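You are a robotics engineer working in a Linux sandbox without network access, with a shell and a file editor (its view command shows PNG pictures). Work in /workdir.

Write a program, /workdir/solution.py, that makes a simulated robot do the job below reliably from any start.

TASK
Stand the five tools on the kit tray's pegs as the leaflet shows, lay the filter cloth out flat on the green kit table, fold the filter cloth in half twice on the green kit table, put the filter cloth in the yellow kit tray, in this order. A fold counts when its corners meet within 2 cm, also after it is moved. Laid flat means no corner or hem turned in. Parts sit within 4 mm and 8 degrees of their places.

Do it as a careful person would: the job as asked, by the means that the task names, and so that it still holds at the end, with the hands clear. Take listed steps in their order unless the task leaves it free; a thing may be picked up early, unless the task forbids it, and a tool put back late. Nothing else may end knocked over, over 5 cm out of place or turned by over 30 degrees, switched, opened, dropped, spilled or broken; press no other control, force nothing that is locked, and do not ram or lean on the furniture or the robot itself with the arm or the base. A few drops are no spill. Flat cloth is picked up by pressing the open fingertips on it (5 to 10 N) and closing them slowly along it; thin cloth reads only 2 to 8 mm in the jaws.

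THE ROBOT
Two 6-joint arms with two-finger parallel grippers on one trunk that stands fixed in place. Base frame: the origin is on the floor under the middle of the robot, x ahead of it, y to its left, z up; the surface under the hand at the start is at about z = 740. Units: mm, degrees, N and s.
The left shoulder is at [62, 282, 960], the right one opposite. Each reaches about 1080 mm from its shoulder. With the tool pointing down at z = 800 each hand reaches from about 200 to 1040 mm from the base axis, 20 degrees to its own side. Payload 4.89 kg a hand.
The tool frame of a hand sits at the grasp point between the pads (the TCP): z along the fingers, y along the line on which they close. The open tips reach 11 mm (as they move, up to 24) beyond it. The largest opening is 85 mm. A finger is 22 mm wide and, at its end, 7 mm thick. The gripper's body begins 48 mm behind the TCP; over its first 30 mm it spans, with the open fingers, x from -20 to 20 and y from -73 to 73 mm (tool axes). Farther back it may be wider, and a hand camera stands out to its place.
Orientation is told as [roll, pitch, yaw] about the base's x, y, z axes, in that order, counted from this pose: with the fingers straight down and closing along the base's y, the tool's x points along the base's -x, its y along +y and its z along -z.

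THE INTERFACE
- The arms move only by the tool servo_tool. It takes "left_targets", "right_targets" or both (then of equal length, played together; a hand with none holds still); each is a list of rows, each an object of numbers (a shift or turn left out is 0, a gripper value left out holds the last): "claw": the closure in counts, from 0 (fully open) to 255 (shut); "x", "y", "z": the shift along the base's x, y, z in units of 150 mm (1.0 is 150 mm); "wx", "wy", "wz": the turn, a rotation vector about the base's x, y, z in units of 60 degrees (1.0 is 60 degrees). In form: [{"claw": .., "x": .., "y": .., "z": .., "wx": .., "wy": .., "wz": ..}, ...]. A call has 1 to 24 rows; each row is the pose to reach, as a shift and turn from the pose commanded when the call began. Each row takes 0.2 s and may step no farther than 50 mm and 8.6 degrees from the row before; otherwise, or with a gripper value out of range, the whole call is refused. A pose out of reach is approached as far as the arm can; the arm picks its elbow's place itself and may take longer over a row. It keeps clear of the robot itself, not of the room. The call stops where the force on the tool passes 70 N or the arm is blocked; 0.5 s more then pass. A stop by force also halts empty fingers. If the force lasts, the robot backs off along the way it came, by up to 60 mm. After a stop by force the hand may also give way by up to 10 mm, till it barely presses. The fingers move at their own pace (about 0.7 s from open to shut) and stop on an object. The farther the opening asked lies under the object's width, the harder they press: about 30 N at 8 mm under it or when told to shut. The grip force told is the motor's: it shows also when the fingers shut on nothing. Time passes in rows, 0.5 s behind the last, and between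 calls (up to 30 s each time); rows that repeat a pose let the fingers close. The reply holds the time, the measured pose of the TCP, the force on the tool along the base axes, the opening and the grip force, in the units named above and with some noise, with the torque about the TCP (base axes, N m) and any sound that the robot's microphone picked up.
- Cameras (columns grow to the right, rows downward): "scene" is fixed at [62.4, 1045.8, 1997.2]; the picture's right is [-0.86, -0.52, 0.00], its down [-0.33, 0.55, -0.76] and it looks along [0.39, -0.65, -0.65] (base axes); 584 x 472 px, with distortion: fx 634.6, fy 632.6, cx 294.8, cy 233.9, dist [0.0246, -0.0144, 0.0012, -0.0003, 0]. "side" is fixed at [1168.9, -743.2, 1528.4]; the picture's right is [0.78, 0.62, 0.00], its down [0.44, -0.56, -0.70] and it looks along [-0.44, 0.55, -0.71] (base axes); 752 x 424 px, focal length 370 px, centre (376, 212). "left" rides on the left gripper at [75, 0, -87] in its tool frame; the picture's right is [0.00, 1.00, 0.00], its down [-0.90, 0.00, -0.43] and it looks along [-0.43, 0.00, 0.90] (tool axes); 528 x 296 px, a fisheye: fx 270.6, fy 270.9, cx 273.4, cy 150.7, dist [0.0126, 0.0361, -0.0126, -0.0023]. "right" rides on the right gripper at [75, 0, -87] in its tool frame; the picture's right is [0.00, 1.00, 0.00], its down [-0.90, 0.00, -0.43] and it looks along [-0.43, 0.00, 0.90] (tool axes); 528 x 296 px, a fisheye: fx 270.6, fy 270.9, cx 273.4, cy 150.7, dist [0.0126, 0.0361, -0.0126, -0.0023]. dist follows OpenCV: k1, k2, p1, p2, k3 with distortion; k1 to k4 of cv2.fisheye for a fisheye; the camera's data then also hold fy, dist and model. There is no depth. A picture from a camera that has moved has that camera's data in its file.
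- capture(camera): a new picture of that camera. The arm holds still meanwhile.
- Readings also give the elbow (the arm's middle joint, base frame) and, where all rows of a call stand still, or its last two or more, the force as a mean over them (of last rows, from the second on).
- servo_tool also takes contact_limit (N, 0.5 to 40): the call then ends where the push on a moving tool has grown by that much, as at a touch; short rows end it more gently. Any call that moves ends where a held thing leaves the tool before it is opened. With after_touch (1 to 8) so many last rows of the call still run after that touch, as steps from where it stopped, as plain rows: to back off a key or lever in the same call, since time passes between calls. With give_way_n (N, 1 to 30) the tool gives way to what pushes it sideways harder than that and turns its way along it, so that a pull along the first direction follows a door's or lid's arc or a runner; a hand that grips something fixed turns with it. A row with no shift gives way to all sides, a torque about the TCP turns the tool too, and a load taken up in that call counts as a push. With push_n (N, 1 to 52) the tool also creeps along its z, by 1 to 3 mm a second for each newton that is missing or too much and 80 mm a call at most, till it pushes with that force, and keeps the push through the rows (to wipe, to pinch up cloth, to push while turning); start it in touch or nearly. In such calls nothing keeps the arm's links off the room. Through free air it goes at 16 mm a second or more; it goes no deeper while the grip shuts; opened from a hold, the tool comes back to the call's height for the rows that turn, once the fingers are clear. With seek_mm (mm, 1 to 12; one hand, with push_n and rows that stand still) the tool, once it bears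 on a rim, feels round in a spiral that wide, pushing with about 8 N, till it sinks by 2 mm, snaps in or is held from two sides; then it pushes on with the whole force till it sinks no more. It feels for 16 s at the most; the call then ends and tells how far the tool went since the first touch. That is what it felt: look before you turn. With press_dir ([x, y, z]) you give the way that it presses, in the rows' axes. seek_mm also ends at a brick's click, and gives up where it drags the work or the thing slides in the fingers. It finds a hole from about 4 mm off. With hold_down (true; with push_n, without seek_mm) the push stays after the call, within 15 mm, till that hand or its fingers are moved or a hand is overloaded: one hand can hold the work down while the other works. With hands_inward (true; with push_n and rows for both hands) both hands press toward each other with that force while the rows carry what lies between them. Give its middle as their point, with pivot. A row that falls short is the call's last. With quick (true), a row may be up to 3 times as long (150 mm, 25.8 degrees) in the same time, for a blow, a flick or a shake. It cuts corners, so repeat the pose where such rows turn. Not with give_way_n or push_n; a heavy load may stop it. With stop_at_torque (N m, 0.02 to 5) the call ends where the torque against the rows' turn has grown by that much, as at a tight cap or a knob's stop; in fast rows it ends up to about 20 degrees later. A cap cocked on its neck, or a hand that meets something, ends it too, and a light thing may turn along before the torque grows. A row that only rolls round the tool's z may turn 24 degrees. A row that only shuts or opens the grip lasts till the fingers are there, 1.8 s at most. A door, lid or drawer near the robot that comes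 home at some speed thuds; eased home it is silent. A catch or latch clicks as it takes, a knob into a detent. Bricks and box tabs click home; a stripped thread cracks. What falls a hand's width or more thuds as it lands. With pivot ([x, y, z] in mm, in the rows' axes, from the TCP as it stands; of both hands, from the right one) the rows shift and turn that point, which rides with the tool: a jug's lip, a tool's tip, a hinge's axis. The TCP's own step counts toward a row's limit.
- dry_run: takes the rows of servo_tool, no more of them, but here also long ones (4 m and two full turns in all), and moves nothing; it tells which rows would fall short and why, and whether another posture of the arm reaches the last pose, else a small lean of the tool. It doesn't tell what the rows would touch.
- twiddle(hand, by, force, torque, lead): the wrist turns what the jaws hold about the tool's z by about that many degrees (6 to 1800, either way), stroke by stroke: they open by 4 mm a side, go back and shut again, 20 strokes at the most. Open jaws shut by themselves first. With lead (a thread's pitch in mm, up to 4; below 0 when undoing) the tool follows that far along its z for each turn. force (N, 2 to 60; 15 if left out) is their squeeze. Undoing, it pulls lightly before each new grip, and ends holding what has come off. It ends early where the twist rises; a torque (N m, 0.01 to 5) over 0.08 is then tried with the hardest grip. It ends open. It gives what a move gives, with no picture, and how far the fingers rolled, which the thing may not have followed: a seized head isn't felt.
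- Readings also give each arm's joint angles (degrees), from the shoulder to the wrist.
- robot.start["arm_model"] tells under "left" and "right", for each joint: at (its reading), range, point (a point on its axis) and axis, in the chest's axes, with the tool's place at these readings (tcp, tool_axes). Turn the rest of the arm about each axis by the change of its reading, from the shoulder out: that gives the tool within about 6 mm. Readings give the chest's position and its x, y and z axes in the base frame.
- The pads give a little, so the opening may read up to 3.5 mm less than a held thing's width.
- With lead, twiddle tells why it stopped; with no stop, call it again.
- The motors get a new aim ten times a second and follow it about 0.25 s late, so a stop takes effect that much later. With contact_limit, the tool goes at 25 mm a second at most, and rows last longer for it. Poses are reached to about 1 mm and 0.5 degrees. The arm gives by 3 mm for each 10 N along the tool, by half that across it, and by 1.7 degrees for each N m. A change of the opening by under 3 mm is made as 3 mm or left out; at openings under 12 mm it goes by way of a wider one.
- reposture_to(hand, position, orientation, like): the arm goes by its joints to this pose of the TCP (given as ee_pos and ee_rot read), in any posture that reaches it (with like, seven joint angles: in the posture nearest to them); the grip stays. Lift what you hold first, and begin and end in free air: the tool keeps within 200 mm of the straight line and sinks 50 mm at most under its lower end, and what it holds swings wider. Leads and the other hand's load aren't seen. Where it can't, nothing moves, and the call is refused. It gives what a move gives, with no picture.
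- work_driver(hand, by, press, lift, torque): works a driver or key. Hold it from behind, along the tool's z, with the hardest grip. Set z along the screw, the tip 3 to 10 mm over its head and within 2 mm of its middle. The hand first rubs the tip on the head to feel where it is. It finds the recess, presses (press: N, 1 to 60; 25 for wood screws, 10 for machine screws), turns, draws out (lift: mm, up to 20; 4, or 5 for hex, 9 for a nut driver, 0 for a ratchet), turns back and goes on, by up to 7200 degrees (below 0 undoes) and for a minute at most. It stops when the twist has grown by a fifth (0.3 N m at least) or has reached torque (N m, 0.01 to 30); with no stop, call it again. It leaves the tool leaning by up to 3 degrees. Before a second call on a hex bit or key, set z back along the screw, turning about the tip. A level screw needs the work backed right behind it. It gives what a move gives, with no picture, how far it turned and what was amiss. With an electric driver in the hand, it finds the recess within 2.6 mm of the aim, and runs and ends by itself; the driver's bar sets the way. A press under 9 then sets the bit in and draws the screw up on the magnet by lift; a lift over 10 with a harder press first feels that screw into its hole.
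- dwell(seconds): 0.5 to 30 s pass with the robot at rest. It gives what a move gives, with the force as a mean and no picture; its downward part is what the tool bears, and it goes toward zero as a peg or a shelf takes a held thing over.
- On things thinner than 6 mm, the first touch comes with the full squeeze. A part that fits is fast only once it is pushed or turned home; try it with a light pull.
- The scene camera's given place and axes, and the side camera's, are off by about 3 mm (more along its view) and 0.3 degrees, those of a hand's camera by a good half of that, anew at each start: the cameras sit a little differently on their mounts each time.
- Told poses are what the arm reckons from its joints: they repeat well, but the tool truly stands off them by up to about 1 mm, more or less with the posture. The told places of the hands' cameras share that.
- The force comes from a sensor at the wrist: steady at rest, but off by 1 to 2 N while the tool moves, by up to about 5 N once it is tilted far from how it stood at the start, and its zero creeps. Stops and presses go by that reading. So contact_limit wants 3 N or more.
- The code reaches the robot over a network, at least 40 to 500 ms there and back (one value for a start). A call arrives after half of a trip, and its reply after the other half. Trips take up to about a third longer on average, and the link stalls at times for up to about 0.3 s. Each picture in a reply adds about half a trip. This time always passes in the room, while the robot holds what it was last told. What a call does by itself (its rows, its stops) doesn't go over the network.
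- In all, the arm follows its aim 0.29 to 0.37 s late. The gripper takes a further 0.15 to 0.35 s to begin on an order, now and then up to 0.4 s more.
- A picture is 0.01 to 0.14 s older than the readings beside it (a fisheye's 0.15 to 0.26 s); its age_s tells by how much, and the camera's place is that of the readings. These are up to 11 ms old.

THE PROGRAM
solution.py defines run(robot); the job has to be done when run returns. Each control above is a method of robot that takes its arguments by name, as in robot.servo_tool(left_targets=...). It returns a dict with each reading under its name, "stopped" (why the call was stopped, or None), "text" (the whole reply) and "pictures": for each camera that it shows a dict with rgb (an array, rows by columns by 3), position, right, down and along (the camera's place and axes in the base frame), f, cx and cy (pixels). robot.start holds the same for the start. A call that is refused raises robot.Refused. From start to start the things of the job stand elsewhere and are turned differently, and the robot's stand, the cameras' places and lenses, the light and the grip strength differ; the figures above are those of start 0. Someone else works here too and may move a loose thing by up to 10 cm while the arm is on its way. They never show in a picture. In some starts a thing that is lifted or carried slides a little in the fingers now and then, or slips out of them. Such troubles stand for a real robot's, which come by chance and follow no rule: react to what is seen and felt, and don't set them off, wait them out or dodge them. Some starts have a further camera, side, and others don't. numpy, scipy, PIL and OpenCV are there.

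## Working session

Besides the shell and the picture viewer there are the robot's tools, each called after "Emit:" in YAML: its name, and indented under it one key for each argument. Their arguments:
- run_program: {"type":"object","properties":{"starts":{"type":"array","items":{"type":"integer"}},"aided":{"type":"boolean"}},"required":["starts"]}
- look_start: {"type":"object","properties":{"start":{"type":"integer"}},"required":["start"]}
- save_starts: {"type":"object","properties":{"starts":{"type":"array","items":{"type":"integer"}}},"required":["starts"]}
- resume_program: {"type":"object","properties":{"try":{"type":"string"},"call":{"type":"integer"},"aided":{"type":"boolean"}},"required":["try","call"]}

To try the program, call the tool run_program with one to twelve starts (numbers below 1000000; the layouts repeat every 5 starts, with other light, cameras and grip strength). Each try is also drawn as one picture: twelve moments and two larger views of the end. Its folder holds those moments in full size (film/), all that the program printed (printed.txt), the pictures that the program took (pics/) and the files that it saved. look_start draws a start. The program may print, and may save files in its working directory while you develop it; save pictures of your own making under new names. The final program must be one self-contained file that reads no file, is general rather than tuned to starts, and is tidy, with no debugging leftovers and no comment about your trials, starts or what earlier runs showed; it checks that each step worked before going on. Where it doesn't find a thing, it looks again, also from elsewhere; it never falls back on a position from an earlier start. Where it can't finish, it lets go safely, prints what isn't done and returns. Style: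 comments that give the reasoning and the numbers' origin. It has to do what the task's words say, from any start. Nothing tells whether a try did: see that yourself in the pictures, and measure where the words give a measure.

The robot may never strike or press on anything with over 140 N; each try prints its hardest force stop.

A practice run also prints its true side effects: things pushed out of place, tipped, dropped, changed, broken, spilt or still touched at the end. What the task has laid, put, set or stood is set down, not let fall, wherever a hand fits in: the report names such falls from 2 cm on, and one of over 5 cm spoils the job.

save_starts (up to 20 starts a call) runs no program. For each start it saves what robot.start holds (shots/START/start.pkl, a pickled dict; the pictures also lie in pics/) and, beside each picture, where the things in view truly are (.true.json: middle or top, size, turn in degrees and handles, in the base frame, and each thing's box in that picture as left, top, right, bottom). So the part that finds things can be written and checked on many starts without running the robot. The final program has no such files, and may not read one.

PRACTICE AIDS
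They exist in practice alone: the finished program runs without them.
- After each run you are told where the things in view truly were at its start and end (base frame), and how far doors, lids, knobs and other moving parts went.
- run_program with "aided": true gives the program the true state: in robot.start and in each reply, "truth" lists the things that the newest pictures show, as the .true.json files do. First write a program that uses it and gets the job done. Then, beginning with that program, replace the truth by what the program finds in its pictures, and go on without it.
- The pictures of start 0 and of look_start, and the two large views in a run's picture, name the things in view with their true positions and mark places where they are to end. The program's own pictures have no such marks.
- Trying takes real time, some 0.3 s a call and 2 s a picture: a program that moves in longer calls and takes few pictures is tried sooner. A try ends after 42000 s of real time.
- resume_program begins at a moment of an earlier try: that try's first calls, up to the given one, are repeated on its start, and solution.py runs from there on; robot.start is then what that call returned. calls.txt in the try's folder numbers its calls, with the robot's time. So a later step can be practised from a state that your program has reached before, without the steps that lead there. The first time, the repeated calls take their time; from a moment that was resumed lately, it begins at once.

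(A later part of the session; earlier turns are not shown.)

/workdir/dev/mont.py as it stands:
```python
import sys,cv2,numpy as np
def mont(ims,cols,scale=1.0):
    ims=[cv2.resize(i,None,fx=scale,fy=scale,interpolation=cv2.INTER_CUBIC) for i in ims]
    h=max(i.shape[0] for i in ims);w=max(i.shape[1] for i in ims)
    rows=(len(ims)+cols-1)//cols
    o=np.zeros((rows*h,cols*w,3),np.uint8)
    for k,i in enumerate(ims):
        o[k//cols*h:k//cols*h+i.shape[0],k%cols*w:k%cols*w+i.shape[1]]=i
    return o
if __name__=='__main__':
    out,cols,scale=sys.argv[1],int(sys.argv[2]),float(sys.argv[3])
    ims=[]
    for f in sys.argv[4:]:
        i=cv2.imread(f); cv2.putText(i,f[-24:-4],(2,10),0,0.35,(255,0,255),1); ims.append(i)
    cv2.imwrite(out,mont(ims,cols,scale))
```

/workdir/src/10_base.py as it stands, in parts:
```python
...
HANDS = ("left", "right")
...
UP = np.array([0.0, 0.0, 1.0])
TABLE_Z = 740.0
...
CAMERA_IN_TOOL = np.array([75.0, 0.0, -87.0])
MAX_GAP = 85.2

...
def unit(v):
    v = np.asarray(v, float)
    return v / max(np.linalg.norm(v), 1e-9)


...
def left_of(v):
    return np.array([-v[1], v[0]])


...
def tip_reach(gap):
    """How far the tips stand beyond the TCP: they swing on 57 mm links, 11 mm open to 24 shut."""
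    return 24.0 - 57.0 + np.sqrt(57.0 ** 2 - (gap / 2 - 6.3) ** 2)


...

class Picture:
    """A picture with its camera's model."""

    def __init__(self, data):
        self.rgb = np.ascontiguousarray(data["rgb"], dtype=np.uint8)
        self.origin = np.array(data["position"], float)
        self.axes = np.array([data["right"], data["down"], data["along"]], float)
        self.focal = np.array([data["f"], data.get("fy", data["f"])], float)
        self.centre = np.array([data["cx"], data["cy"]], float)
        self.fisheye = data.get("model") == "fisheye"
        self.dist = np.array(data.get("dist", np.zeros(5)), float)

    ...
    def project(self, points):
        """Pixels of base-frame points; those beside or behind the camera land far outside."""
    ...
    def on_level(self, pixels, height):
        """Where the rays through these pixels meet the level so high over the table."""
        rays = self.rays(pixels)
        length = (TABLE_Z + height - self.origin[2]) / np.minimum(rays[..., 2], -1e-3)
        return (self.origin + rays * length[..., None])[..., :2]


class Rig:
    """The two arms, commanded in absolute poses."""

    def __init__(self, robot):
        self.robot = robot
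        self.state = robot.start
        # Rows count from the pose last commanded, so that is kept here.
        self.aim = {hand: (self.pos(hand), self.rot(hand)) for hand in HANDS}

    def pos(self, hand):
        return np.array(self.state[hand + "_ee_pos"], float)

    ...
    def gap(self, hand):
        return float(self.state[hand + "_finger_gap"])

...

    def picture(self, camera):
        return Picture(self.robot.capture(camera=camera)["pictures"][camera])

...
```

View /workdir/tmp/a.png

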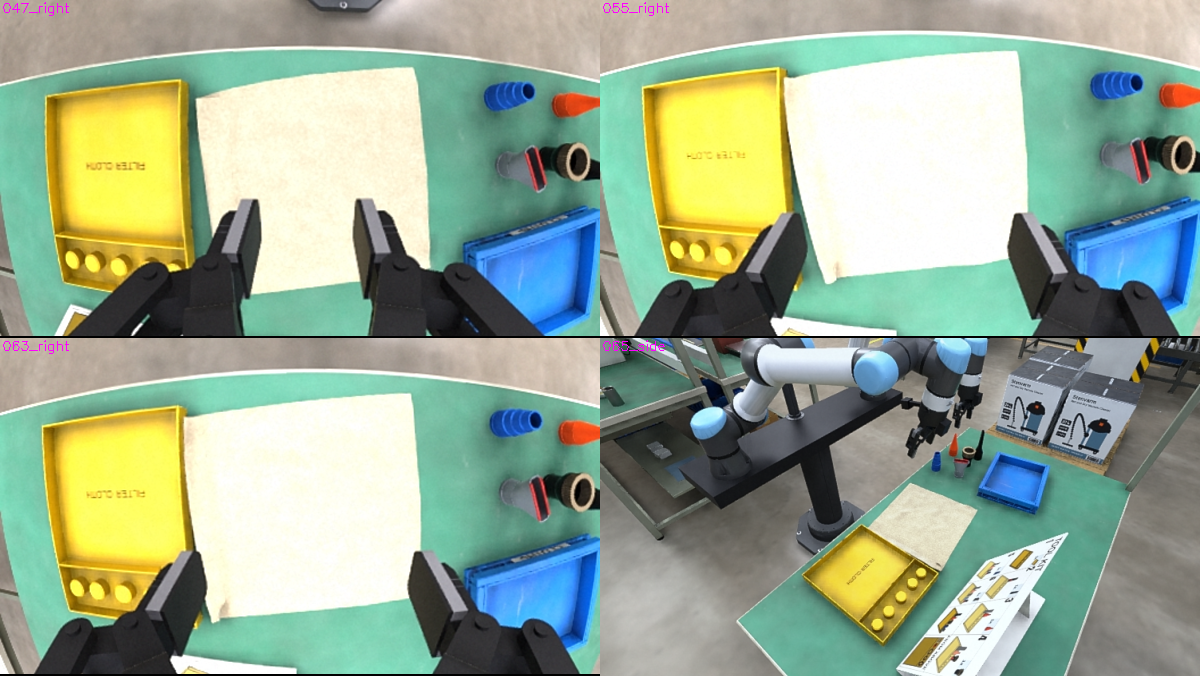

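```bash
cd /workdir
python3 - <<'E'
import cv2,sys
sys.path.insert(0,'dev')
from mont import mont
cv2.imwrite('tmp/a.png',mont([cv2.imread(f'shots/{i}/pics/000_left.png')[:,60:440] for i in range(20)],5,0.8))
E
```

```text
(no output)
```

View /workdir/tmp/a.png

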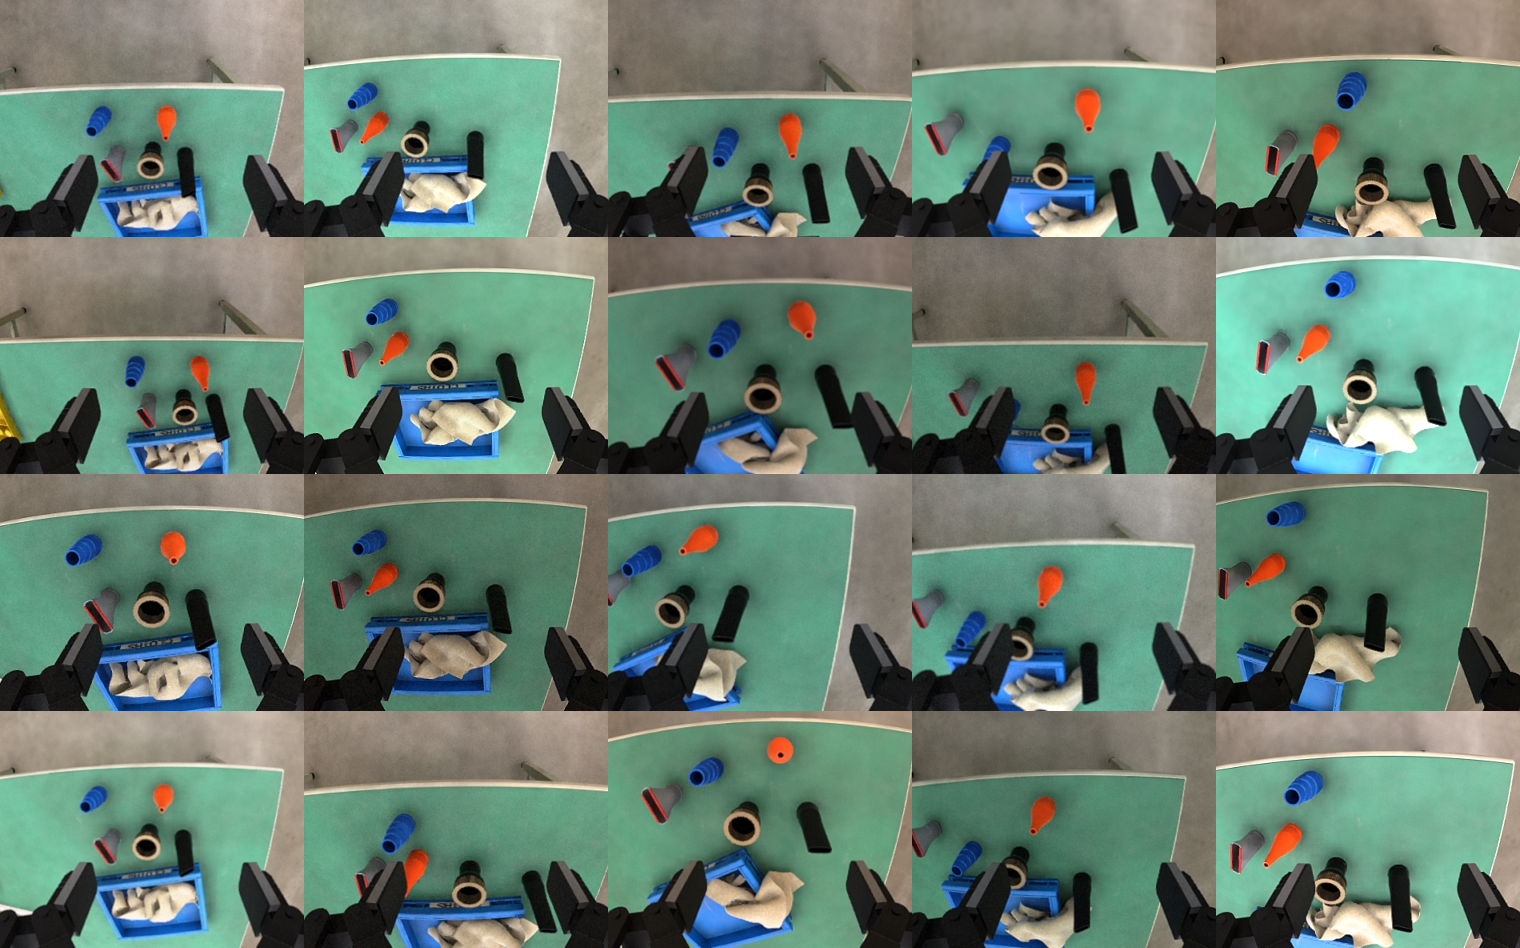

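```bash
cd /workdir; cat > dev/util.py <<'E'
import sys,glob,json,os,cv2,numpy as np
sys.path.insert(0,'/workdir/dev')
from mont import mont
def lib():
    g={}
    exec(compile(''.join(open(f).read() for f in sorted(glob.glob('/workdir/src/*.py'))),'lib','exec'),g); return g
globals().update({k:v for k,v in lib().items() if k[0]!='_'})
def rundir(n): return glob.glob('/workdir/runs/%03d_*'%n)[0]
def load(f,gap=85.2):
    d=json.load(open(f[:-4]+'.json')); d['rgb']=cv2.imread(f)[...,::-1]
    try: return Picture(d,gap if ('left' in f or 'right' in f) else None)
    except TypeError: return Picture(d)
def pic(run,n,gap=85.2): return load(glob.glob(rundir(run)+'/pics/%03d_*.png'%n)[0],gap)
E
python3 - <<'E'
import sys; sys.path.insert(0,'dev')
from util import *
P=[pic(3,n) for n in(3,6,10,14,17,21)]
T={'crev':(763,327,135),'cone':(661,285,104),'brush':(749,252,76),'adap':(661,145,82),'uph':(760,167,74)}
ims=[]
for p in (P[5],P[4],P[3]):
  for n,(x,y,h) in T.items():
    v=unit(np.array([x,y])-p.origin[:2]); u=left_of(v)
    a,z=np.meshgrid(np.arange(-40,40,1/3),np.arange(145,-10,-1/3))
    pts=np.stack([x+u[0]*a,y+u[1]*a,740+z],-1)
    m=p.project(pts).astype('float32')
    i=cv2.remap(p.rgb[...,::-1].copy(),m,None,cv2.INTER_CUBIC); i=((i/255.)**0.6*255).astype('uint8')
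    for zz in range(0,141,10): cv2.line(i,(0,(145-zz)*3),(12 if zz%50 else 30,(145-zz)*3),(255,255,255))
    ims.append(i)
cv2.imwrite('tmp/a.png',mont(ims[:10]+[ims[10],ims[11]],6))
# pegs
for n in (2,5,25):
    p=pic(3,n)
    print(n,p.origin)
A=pic(3,25);B=pic(3,5);C=pic(3,2)
ims=[]
for p in(A,B,C):
    x,y=np.meshgrid(np.arange(980,860,-1/3),np.arange(-285,-565,-1/3),indexing='ij')
    i=cv2.remap(p.rgb[...,::-1].copy(),p.project(np.stack([x,y,x*0+764],-1)).astype('float32'),None,cv2.INTER_CUBIC); ims.append(i)
cv2.imwrite('tmp/b.png',mont(ims,1))
E
```

```text
2 [ 699.5 -425.4 1056.8]
5 [ 789.4 -482.7 1014.1]
25 [ 824.5 -424.6  947. ]
```

View /workdir/tmp/a.png

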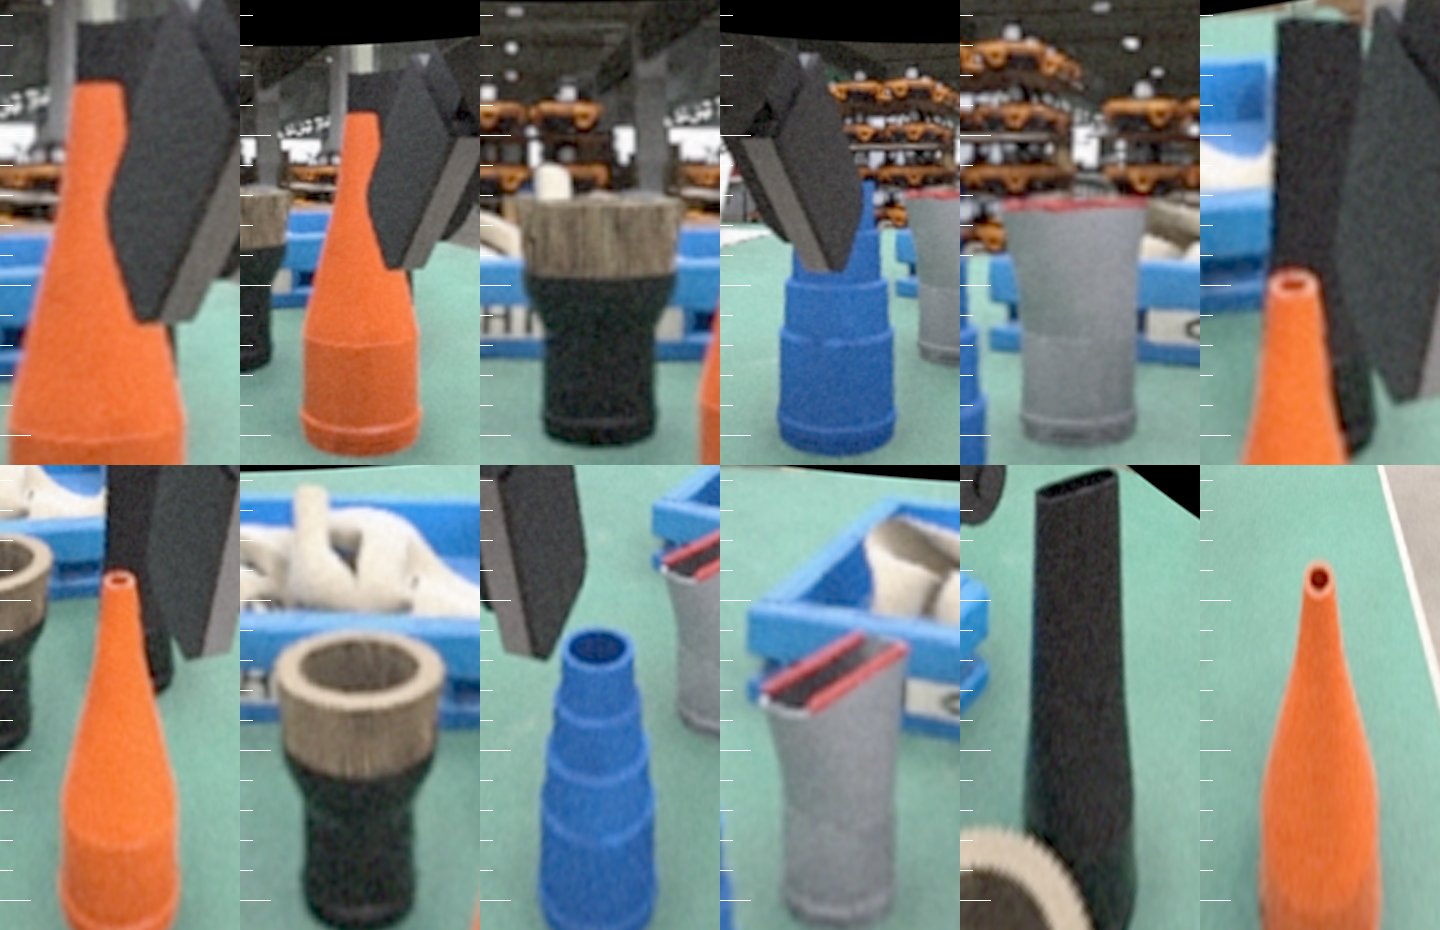

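View /workdir/tmp/b.png

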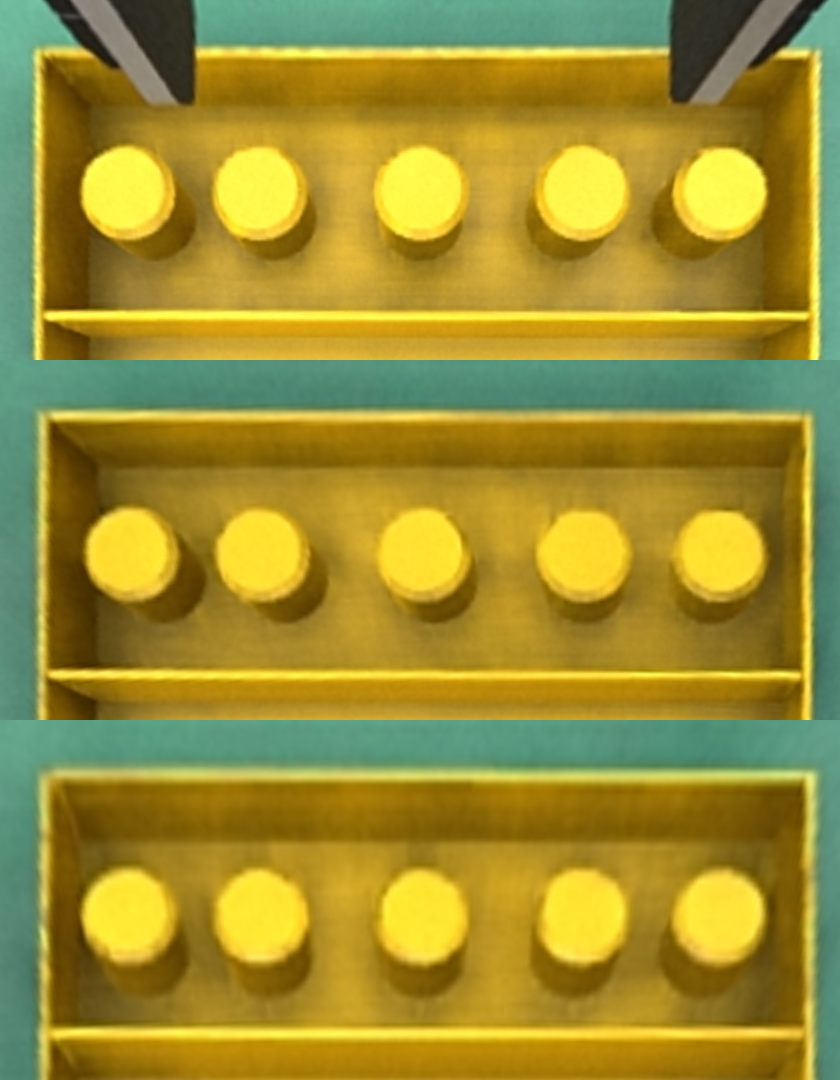

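```bash
cd /workdir; python3 - <<'E'
s=open('src/10_base.py').read()
a=s.index('class Picture:'); b=s.index('class Rig:')
pic=s[a:b]
s=s[:a]+s[b:]
s=s.replace('''        return Picture(self.robot.capture(camera=camera)["pictures"][camera])''','''        return Picture(self.robot.capture(camera=hand)["pictures"][hand], self.gap(hand), self.mount_error[hand])''').replace('def picture(self, camera)','def picture(self, hand)')
s=s.replace('''for hand in HANDS}

    def pos(''','''for hand in HANDS}
        self.mount_error = {hand: np.zeros(6) for hand in HANDS}

    def pos(''')
s=s.replace('''MAX_GAP = 85.2''','''CAMERA_AXES = np.array([[0.0, 1.0, 0.0], [-0.903, 0.0, -0.43], [-0.43, 0.0, 0.903]])
MAX_GAP = 85.2''')
open('src/10_base.py','w').write(s)
E
cat > src/20_vision.py <<'E'

# --------------------------------------------------------------------------
# Seeing: only the hand cameras are used, since the others stand anywhere.
# --------------------------------------------------------------------------
HIDDEN, GREEN, BLUE, ORANGE, YELLOW, DARK, GREY, BEIGE = range(8)
TABLE_RGB = np.array([92.0, 162.0, 132.0])


class Picture:
    """A hand camera's picture, with the camera's model and a colour class for each pixel."""

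    def __init__(self, data, gap, mount_error=np.zeros(6)):
        self.rgb = np.ascontiguousarray(data["rgb"], dtype=np.uint8)
        self.told_origin = np.array(data["position"], float)
        self.told_axes = np.array([data["right"], data["down"], data["along"]], float)
        self.focal = np.array([data["f"], data.get("fy", data["f"])], float)
        self.centre = np.array([data["cx"], data["cy"]], float)
        # The lens as a table: a ray's angle off the axis against its radius in the picture.
        self.angles = np.linspace(0.0, 1.45, 400)
        k = np.array(data.get("dist", np.zeros(5)), float)
        if data.get("model") == "fisheye":
            self.radii = self.angles * np.polyval([k[3], k[2], k[1], k[0], 1.0], self.angles ** 2)
        else:
            flat = np.tan(self.angles)
            self.radii = np.maximum.accumulate(flat * np.polyval([k[-1], k[1], k[0], 1.0], flat ** 2))
        self.remount(mount_error)
        self.tint = self._balanced()
        self.classes = self._classified(gap)

    def remount(self, error):
        """Correct the told pose by a shift (mm) and a turn (degrees) in the camera's own axes."""
        self.origin = self.told_origin + error[:3] @ self.told_axes
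        self.axes = Rotation.from_rotvec(error[3:], degrees=True).as_matrix() @ self.told_axes

    def _pixels(self, local):
        side = np.maximum(np.hypot(local[..., 0], local[..., 1]), 1e-9)
        radius = np.interp(np.arctan2(side, local[..., 2]), self.angles, self.radii)
        return local[..., :2] * (radius / side)[..., None] * self.focal + self.centre

    def project(self, points):
        """Pixels of base-frame points; those beside or behind the camera land outside the picture."""
        return self._pixels((np.asarray(points, float) - self.origin) @ self.axes.T)

    def rays(self, pixels):
        flat = (np.asarray(pixels, float) - self.centre) / self.focal
        radius = np.maximum(np.linalg.norm(flat, axis=-1), 1e-9)
        angle = np.interp(radius, self.radii, self.angles)
        return np.concatenate([flat * (np.sin(angle) / radius)[..., None], np.cos(angle)[..., None]], -1) @ self.axes

    def on_level(self, pixels, height):
        """Where the rays through these pixels meet the level so high over the table."""
        rays = self.rays(pixels)
        length = (TABLE_Z + height - self.origin[2]) / np.minimum(rays[..., 2], -1e-3)
        return (self.origin + rays * length[..., None])[..., :2]

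    def sample(self, image, points, smooth=False):
        """The image's values at a grid of base-frame points; 0 outside the picture."""
        return cv2.remap(image, self.project(points).astype(np.float32), None,
                         cv2.INTER_LINEAR if smooth else cv2.INTER_NEAREST)

    def _balanced(self):
        """Exposure and colour cast are taken out by scaling the table top to its usual green."""
        soft = cv2.GaussianBlur(self.rgb.astype(np.float32), (0, 0), 0.7)
        r, g, b = np.moveaxis(soft, -1, 0)
        table = (g > 1.25 * r) & (g > 1.03 * b) & (b > 1.05 * r) & (g > 50)
        if table.sum() < 1500:
            return soft
        lit = table & (g >= np.median(g[table]))
        gain = TABLE_RGB / np.median(soft[lit], axis=0)
        # Cameras also differ in saturation, which is no cast: the cast is put right only in part.
        return soft * (gain[1] * np.clip(gain / gain[1], 0.88, 1.14) ** 0.5).astype(np.float32)

    def _classified(self, gap):
        r, g, b = np.moveaxis(self.tint, -1, 0)
        classes = np.where((r > 1.04 * b) | (g > 175), BEIGE, GREY).astype(np.uint8)
        classes[(b < 0.5 * g) & (r > 0.9 * g)] = YELLOW
        classes[(g > 1.22 * r) & (g > 0.95 * b)] = GREEN
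        classes[self.tint.max(axis=-1) < 58] = DARK
        classes[(r > 1.55 * g + 8) & (r > b)] = ORANGE
        classes[(b > 1.12 * g + 8) & (b > 1.45 * r + 8)] = BLUE
        # The fingers: pad, its bracket and the link down to the body, as (x, from y, to y, z).
        tip = tip_reach(gap)
        half = gap / 2
        levels = [(13, half - 2, half + 10, tip + 2), (13, half - 2, half + 12, tip - 26),
                  (16, half - 2, half + 23, tip - 38), (22, half - 2, half + 36, tip - 46), (24, 8, half + 45, -50)]
        for sign, pair in itertools.product((1, -1), zip(levels, levels[1:])):
            corners = np.array([(sx * x, sign * y, z) for x, *ys, z in pair for y in ys for sx in (1, -1)])
            pixels = self._pixels((corners - CAMERA_IN_TOOL) @ CAMERA_AXES.T)
            cv2.fillConvexPoly(classes, cv2.convexHull(np.round(pixels).astype(np.int32)), HIDDEN)
        return classes

    def patches(self, colours, least):
        """The pixels (column, row) of each patch of these colours, the largest first."""
        mask = cv2.morphologyEx(np.isin(self.classes, colours).astype(np.uint8), cv2.MORPH_OPEN, np.ones((3, 3)))
        _, labels, stats, _ = cv2.connectedComponentsWithStats(mask)
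        order = 1 + np.argsort(-stats[1:, cv2.CC_STAT_AREA])
        return [np.argwhere(labels == i)[:, ::-1] for i in order if stats[i, cv2.CC_STAT_AREA] >= least]


def loft(*levels):
    """A solid as rings of points, from (height, half length, half width, corner radius) levels."""
    angle = np.radians(np.concatenate([np.linspace(0.01, 89.99, 6) + 90 * i for i in range(4)]))
    way = np.stack([np.cos(angle), np.sin(angle)], -1)
    return np.array([np.c_[np.sign(way) * [a - r, b - r] + way * r, np.full(len(way), z)] for z, a, b, r in levels])


def resting(rings, place):
    """Rotation and foot of a solid on the table; place is (x, y, yaw) or with (tilt, spin) for a fallen one."""
    x, y, yaw, tilt, spin = np.r_[place, 0.0, 0.0][:5]
    rot = Rotation.from_euler("ZYZ", [yaw, tilt, spin], degrees=True).as_matrix()
    return rot, np.array([x, y, TABLE_Z - (rings @ rot[2]).min()])


def silhouette(picture, rings):
    """A solid's outline, filled, at twice the picture's resolution, and the colour classes there."""
    pixels = picture.project(rings)
    size = picture.classes.shape[::-1]
    low = np.clip(np.floor(pixels.min(axis=(0, 1))).astype(int) - 6, 0, np.subtract(size, 1))
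    high = np.clip(np.ceil(pixels.max(axis=(0, 1))).astype(int) + 7, low + 1, size)
    classes = cv2.resize(picture.classes[low[1]:high[1], low[0]:high[0]], None, fx=2, fy=2,
                         interpolation=cv2.INTER_NEAREST)
    mask = np.zeros_like(classes)
    fine = np.round(((pixels - low) * 2 + 0.5) * 8).astype(np.int32)
    for i in range(len(fine) - 1):
        cv2.fillConvexPoly(mask, cv2.convexHull(fine[i:i + 2].reshape(-1, 2)), 1, shift=3)
    return mask, classes


def class_counts(mask, classes):
    return cv2.calcHist([classes], [0], mask, [8], [0, 8]).ravel()


def climb(score, start, steps, rounds):
    """Maximise by trying steps along each axis, halving them each round."""
    best = np.array(start, float)
    value = score(best)
    for scale in 0.5 ** np.arange(rounds):
        for _ in range(8):
            before = value
            for step in np.diag(steps)[np.flatnonzero(steps)] * scale:
                for trial in (best + step, best - step):
                    trial_value = score(trial)
                    if trial_value > value:
                        best, value = trial, trial_value
                        break
            if value == before:
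                break
    return best


class Thing:
    """A rigid thing that is known by its shape and its colours."""

    def __init__(self, name, rings, colours, marks):
        self.name = name
        self.rings = rings
        self.height = rings[-1, 0, 2]
        self.half = rings.max(axis=(0, 1))[:2]
        self.round = abs(rings[-1, :, 0].max() - rings[-1, :, 1].max()) < 1
        self.colours = list(colours)
        # Marks: (colours, least share of the outline that they fill).
        self.marks = marks
        self.weights = np.full(8, -0.5)
        self.weights[[HIDDEN, GREEN]] = 0.0, -1.0
        self.weights[self.colours] = 1.0
        self.place = None

    def solid(self, place, floor=0.0):
        rot, foot = resting(self.rings, place)
        return self.rings @ rot.T + foot + floor * UP

    def fit(self, pictures, place, step=8.0, rounds=6, floor=0.0):
        """The place nearby at which the outline covers most of the thing's colours and least else."""
        def score(trial):
            solid = self.solid(trial, floor)
            return sum(class_counts(*silhouette(picture, solid)) @ self.weights for picture in pictures)
        spin = 0.0 if self.round else min(3.0, 60.0 / self.half.max())
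        steps = [1.0, 1.0, spin] if len(place) == 3 else [1.0, 1.0, 1.0, 0.5, spin]
        return climb(score, place, step * np.array(steps), rounds)

    def match(self, pictures, solid):
        """Near 1 where the thing's colours fill this solid's outlines and end there; 0 or less if not."""
        inside, around = np.zeros(8), np.zeros(8)
        for picture in pictures:
            mask, classes = silhouette(picture, solid)
            inside += class_counts(mask, classes)
            around += class_counts(cv2.dilate(mask, np.ones((19, 19))) - cv2.dilate(mask, np.ones((7, 7))), classes)
        inside[HIDDEN] = around[HIDDEN] = 0.0
        if inside.sum() < 800 or any(inside[colours].sum() < share * inside.sum() for colours, share in self.marks):
            return 0.0
        return inside[self.colours].sum() / inside.sum() - around[self.colours].sum() / max(around.sum(), 1.0)


class Tool(Thing):
    """A tool, with the height at which it is gripped and its width there."""

    def __init__(self, name, levels, colours, marks, grip_height, grip_width):
        # All tools begin with the same socket, 37 mm wide and 32 mm high.
        levels = [level if len(level) == 4 else (*level, level[1], level[1]) for level in [(0, 18.6), (32, 18.3), *levels]]
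        super().__init__(name, loft(*levels), colours, marks)
        self.grip_height = grip_height
        self.grip_width = grip_width


def make_tools():
    """The tools in the leaflet's order, which is also that of their pegs from left to right.

    The shapes are measured from side views; a flat mouth lies along the tool's own x.
    """
    return [
        Tool("crevice tool", [(62, 17.5, 7.5, 7), (135, 16, 5.5, 5)], [DARK], [([DARK], 0.7)], 108, 13),
        Tool("blower cone", [(78, 7.2), (104, 4.8)], [ORANGE], [([ORANGE], 0.6)], 100, 15),
        Tool("dusting brush", [(52, 25), (76, 27.3)], [DARK, BEIGE], [([DARK], 0.15), ([BEIGE], 0.15)], 70, 54),
        Tool("stepped adaptor", [(34, 16), (50, 15.7), (52, 13.5), (66, 13.2), (68, 11), (82, 10.8)],
             [BLUE, DARK], [([BLUE], 0.55)], 60, 32),
        Tool("upholstery tool", [(52, 23, 13, 10), (74, 32, 8.5, 4)], [GREY, ORANGE, DARK],
             [([GREY, ORANGE], 0.35), ([GREY], 0.15)], 78, 25),
    ]

E
cat > dev/t_cls.py <<'E'
from util import *
PAL=np.array([[255,0,255],[0,140,0],[255,0,0],[0,100,255],[0,255,255],[0,0,0],[128,128,128],[200,230,255]],np.uint8)
def cls(p): return PAL[p.classes]
if __name__=='__main__':
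    ims=[]
    for p in [load('shots/9/pics/000_left.png'),load('shots/7/pics/000_left.png'),load('shots/1/pics/000_right.png'),pic(3,14),pic(6,53,2),pic(6,64,40)]:
        c=cls(p); h=p.classes==0; c[h]=(c[h]*0.3+p.rgb[h][:,::-1]*0.7)
        ims+=[c]
    cv2.imwrite('tmp/a.png',mont(ims,3,0.9))
E
PYTHONPATH=dev python3 dev/t_cls.py
```

```text
Traceback (most recent call last):
  File "/workdir/dev/t_cls.py", line 1, in <module>
    from util import *
  File "/workdir/dev/util.py", line 1, in <module>
    import sys,glob,json,os,cv2,numpy as np
ModuleNotFoundError: No module named 'cv2'
```

View /workdir/tmp/a.png

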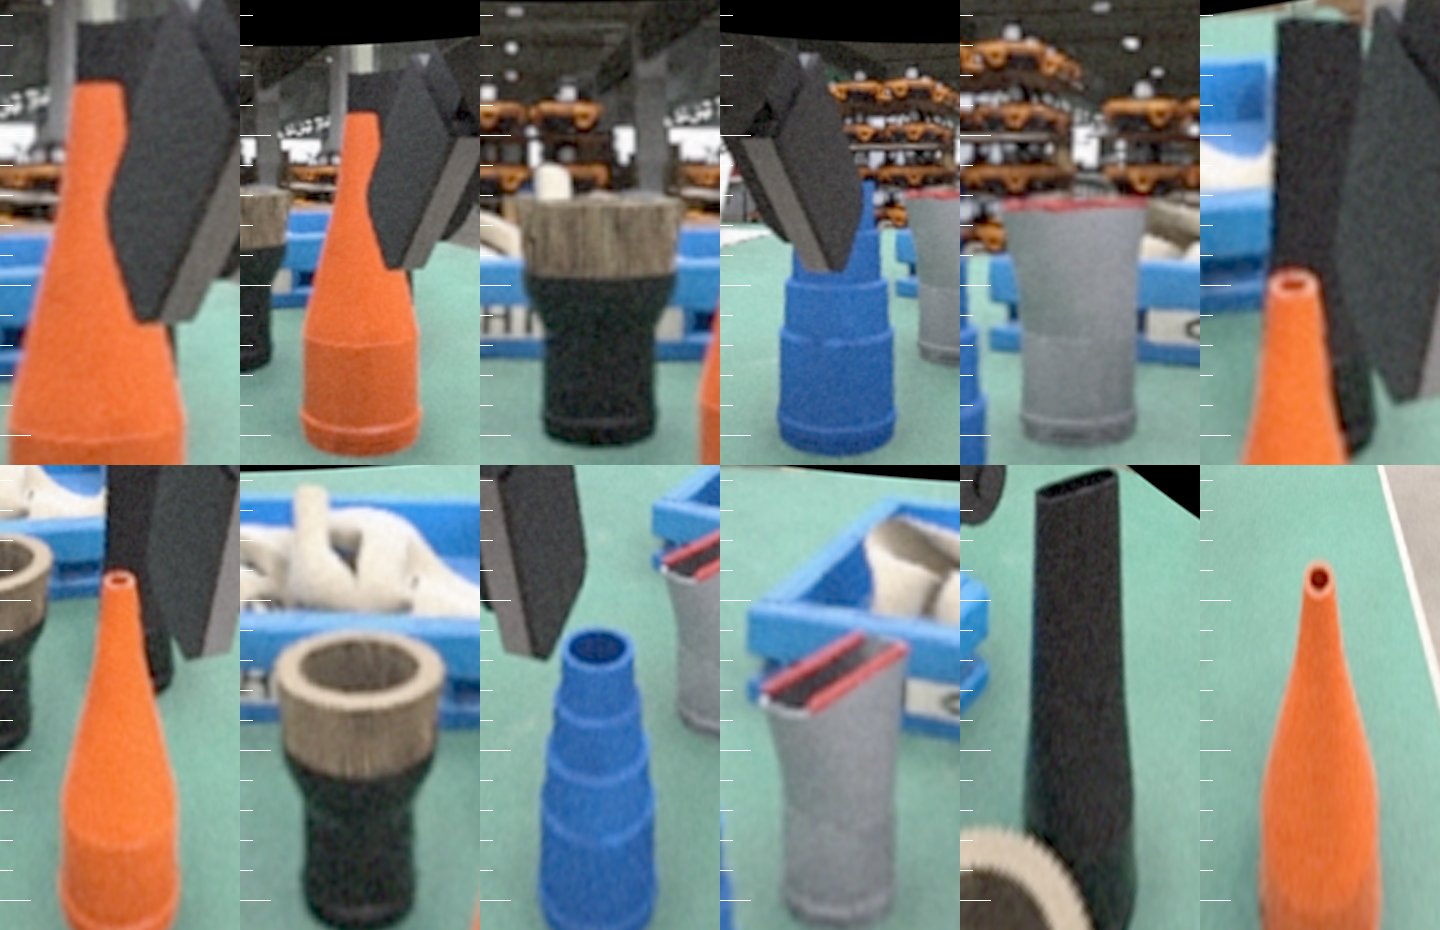

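```bash
cd /workdir; python3 dev/t_cls.py
```

```text
(no output)
```

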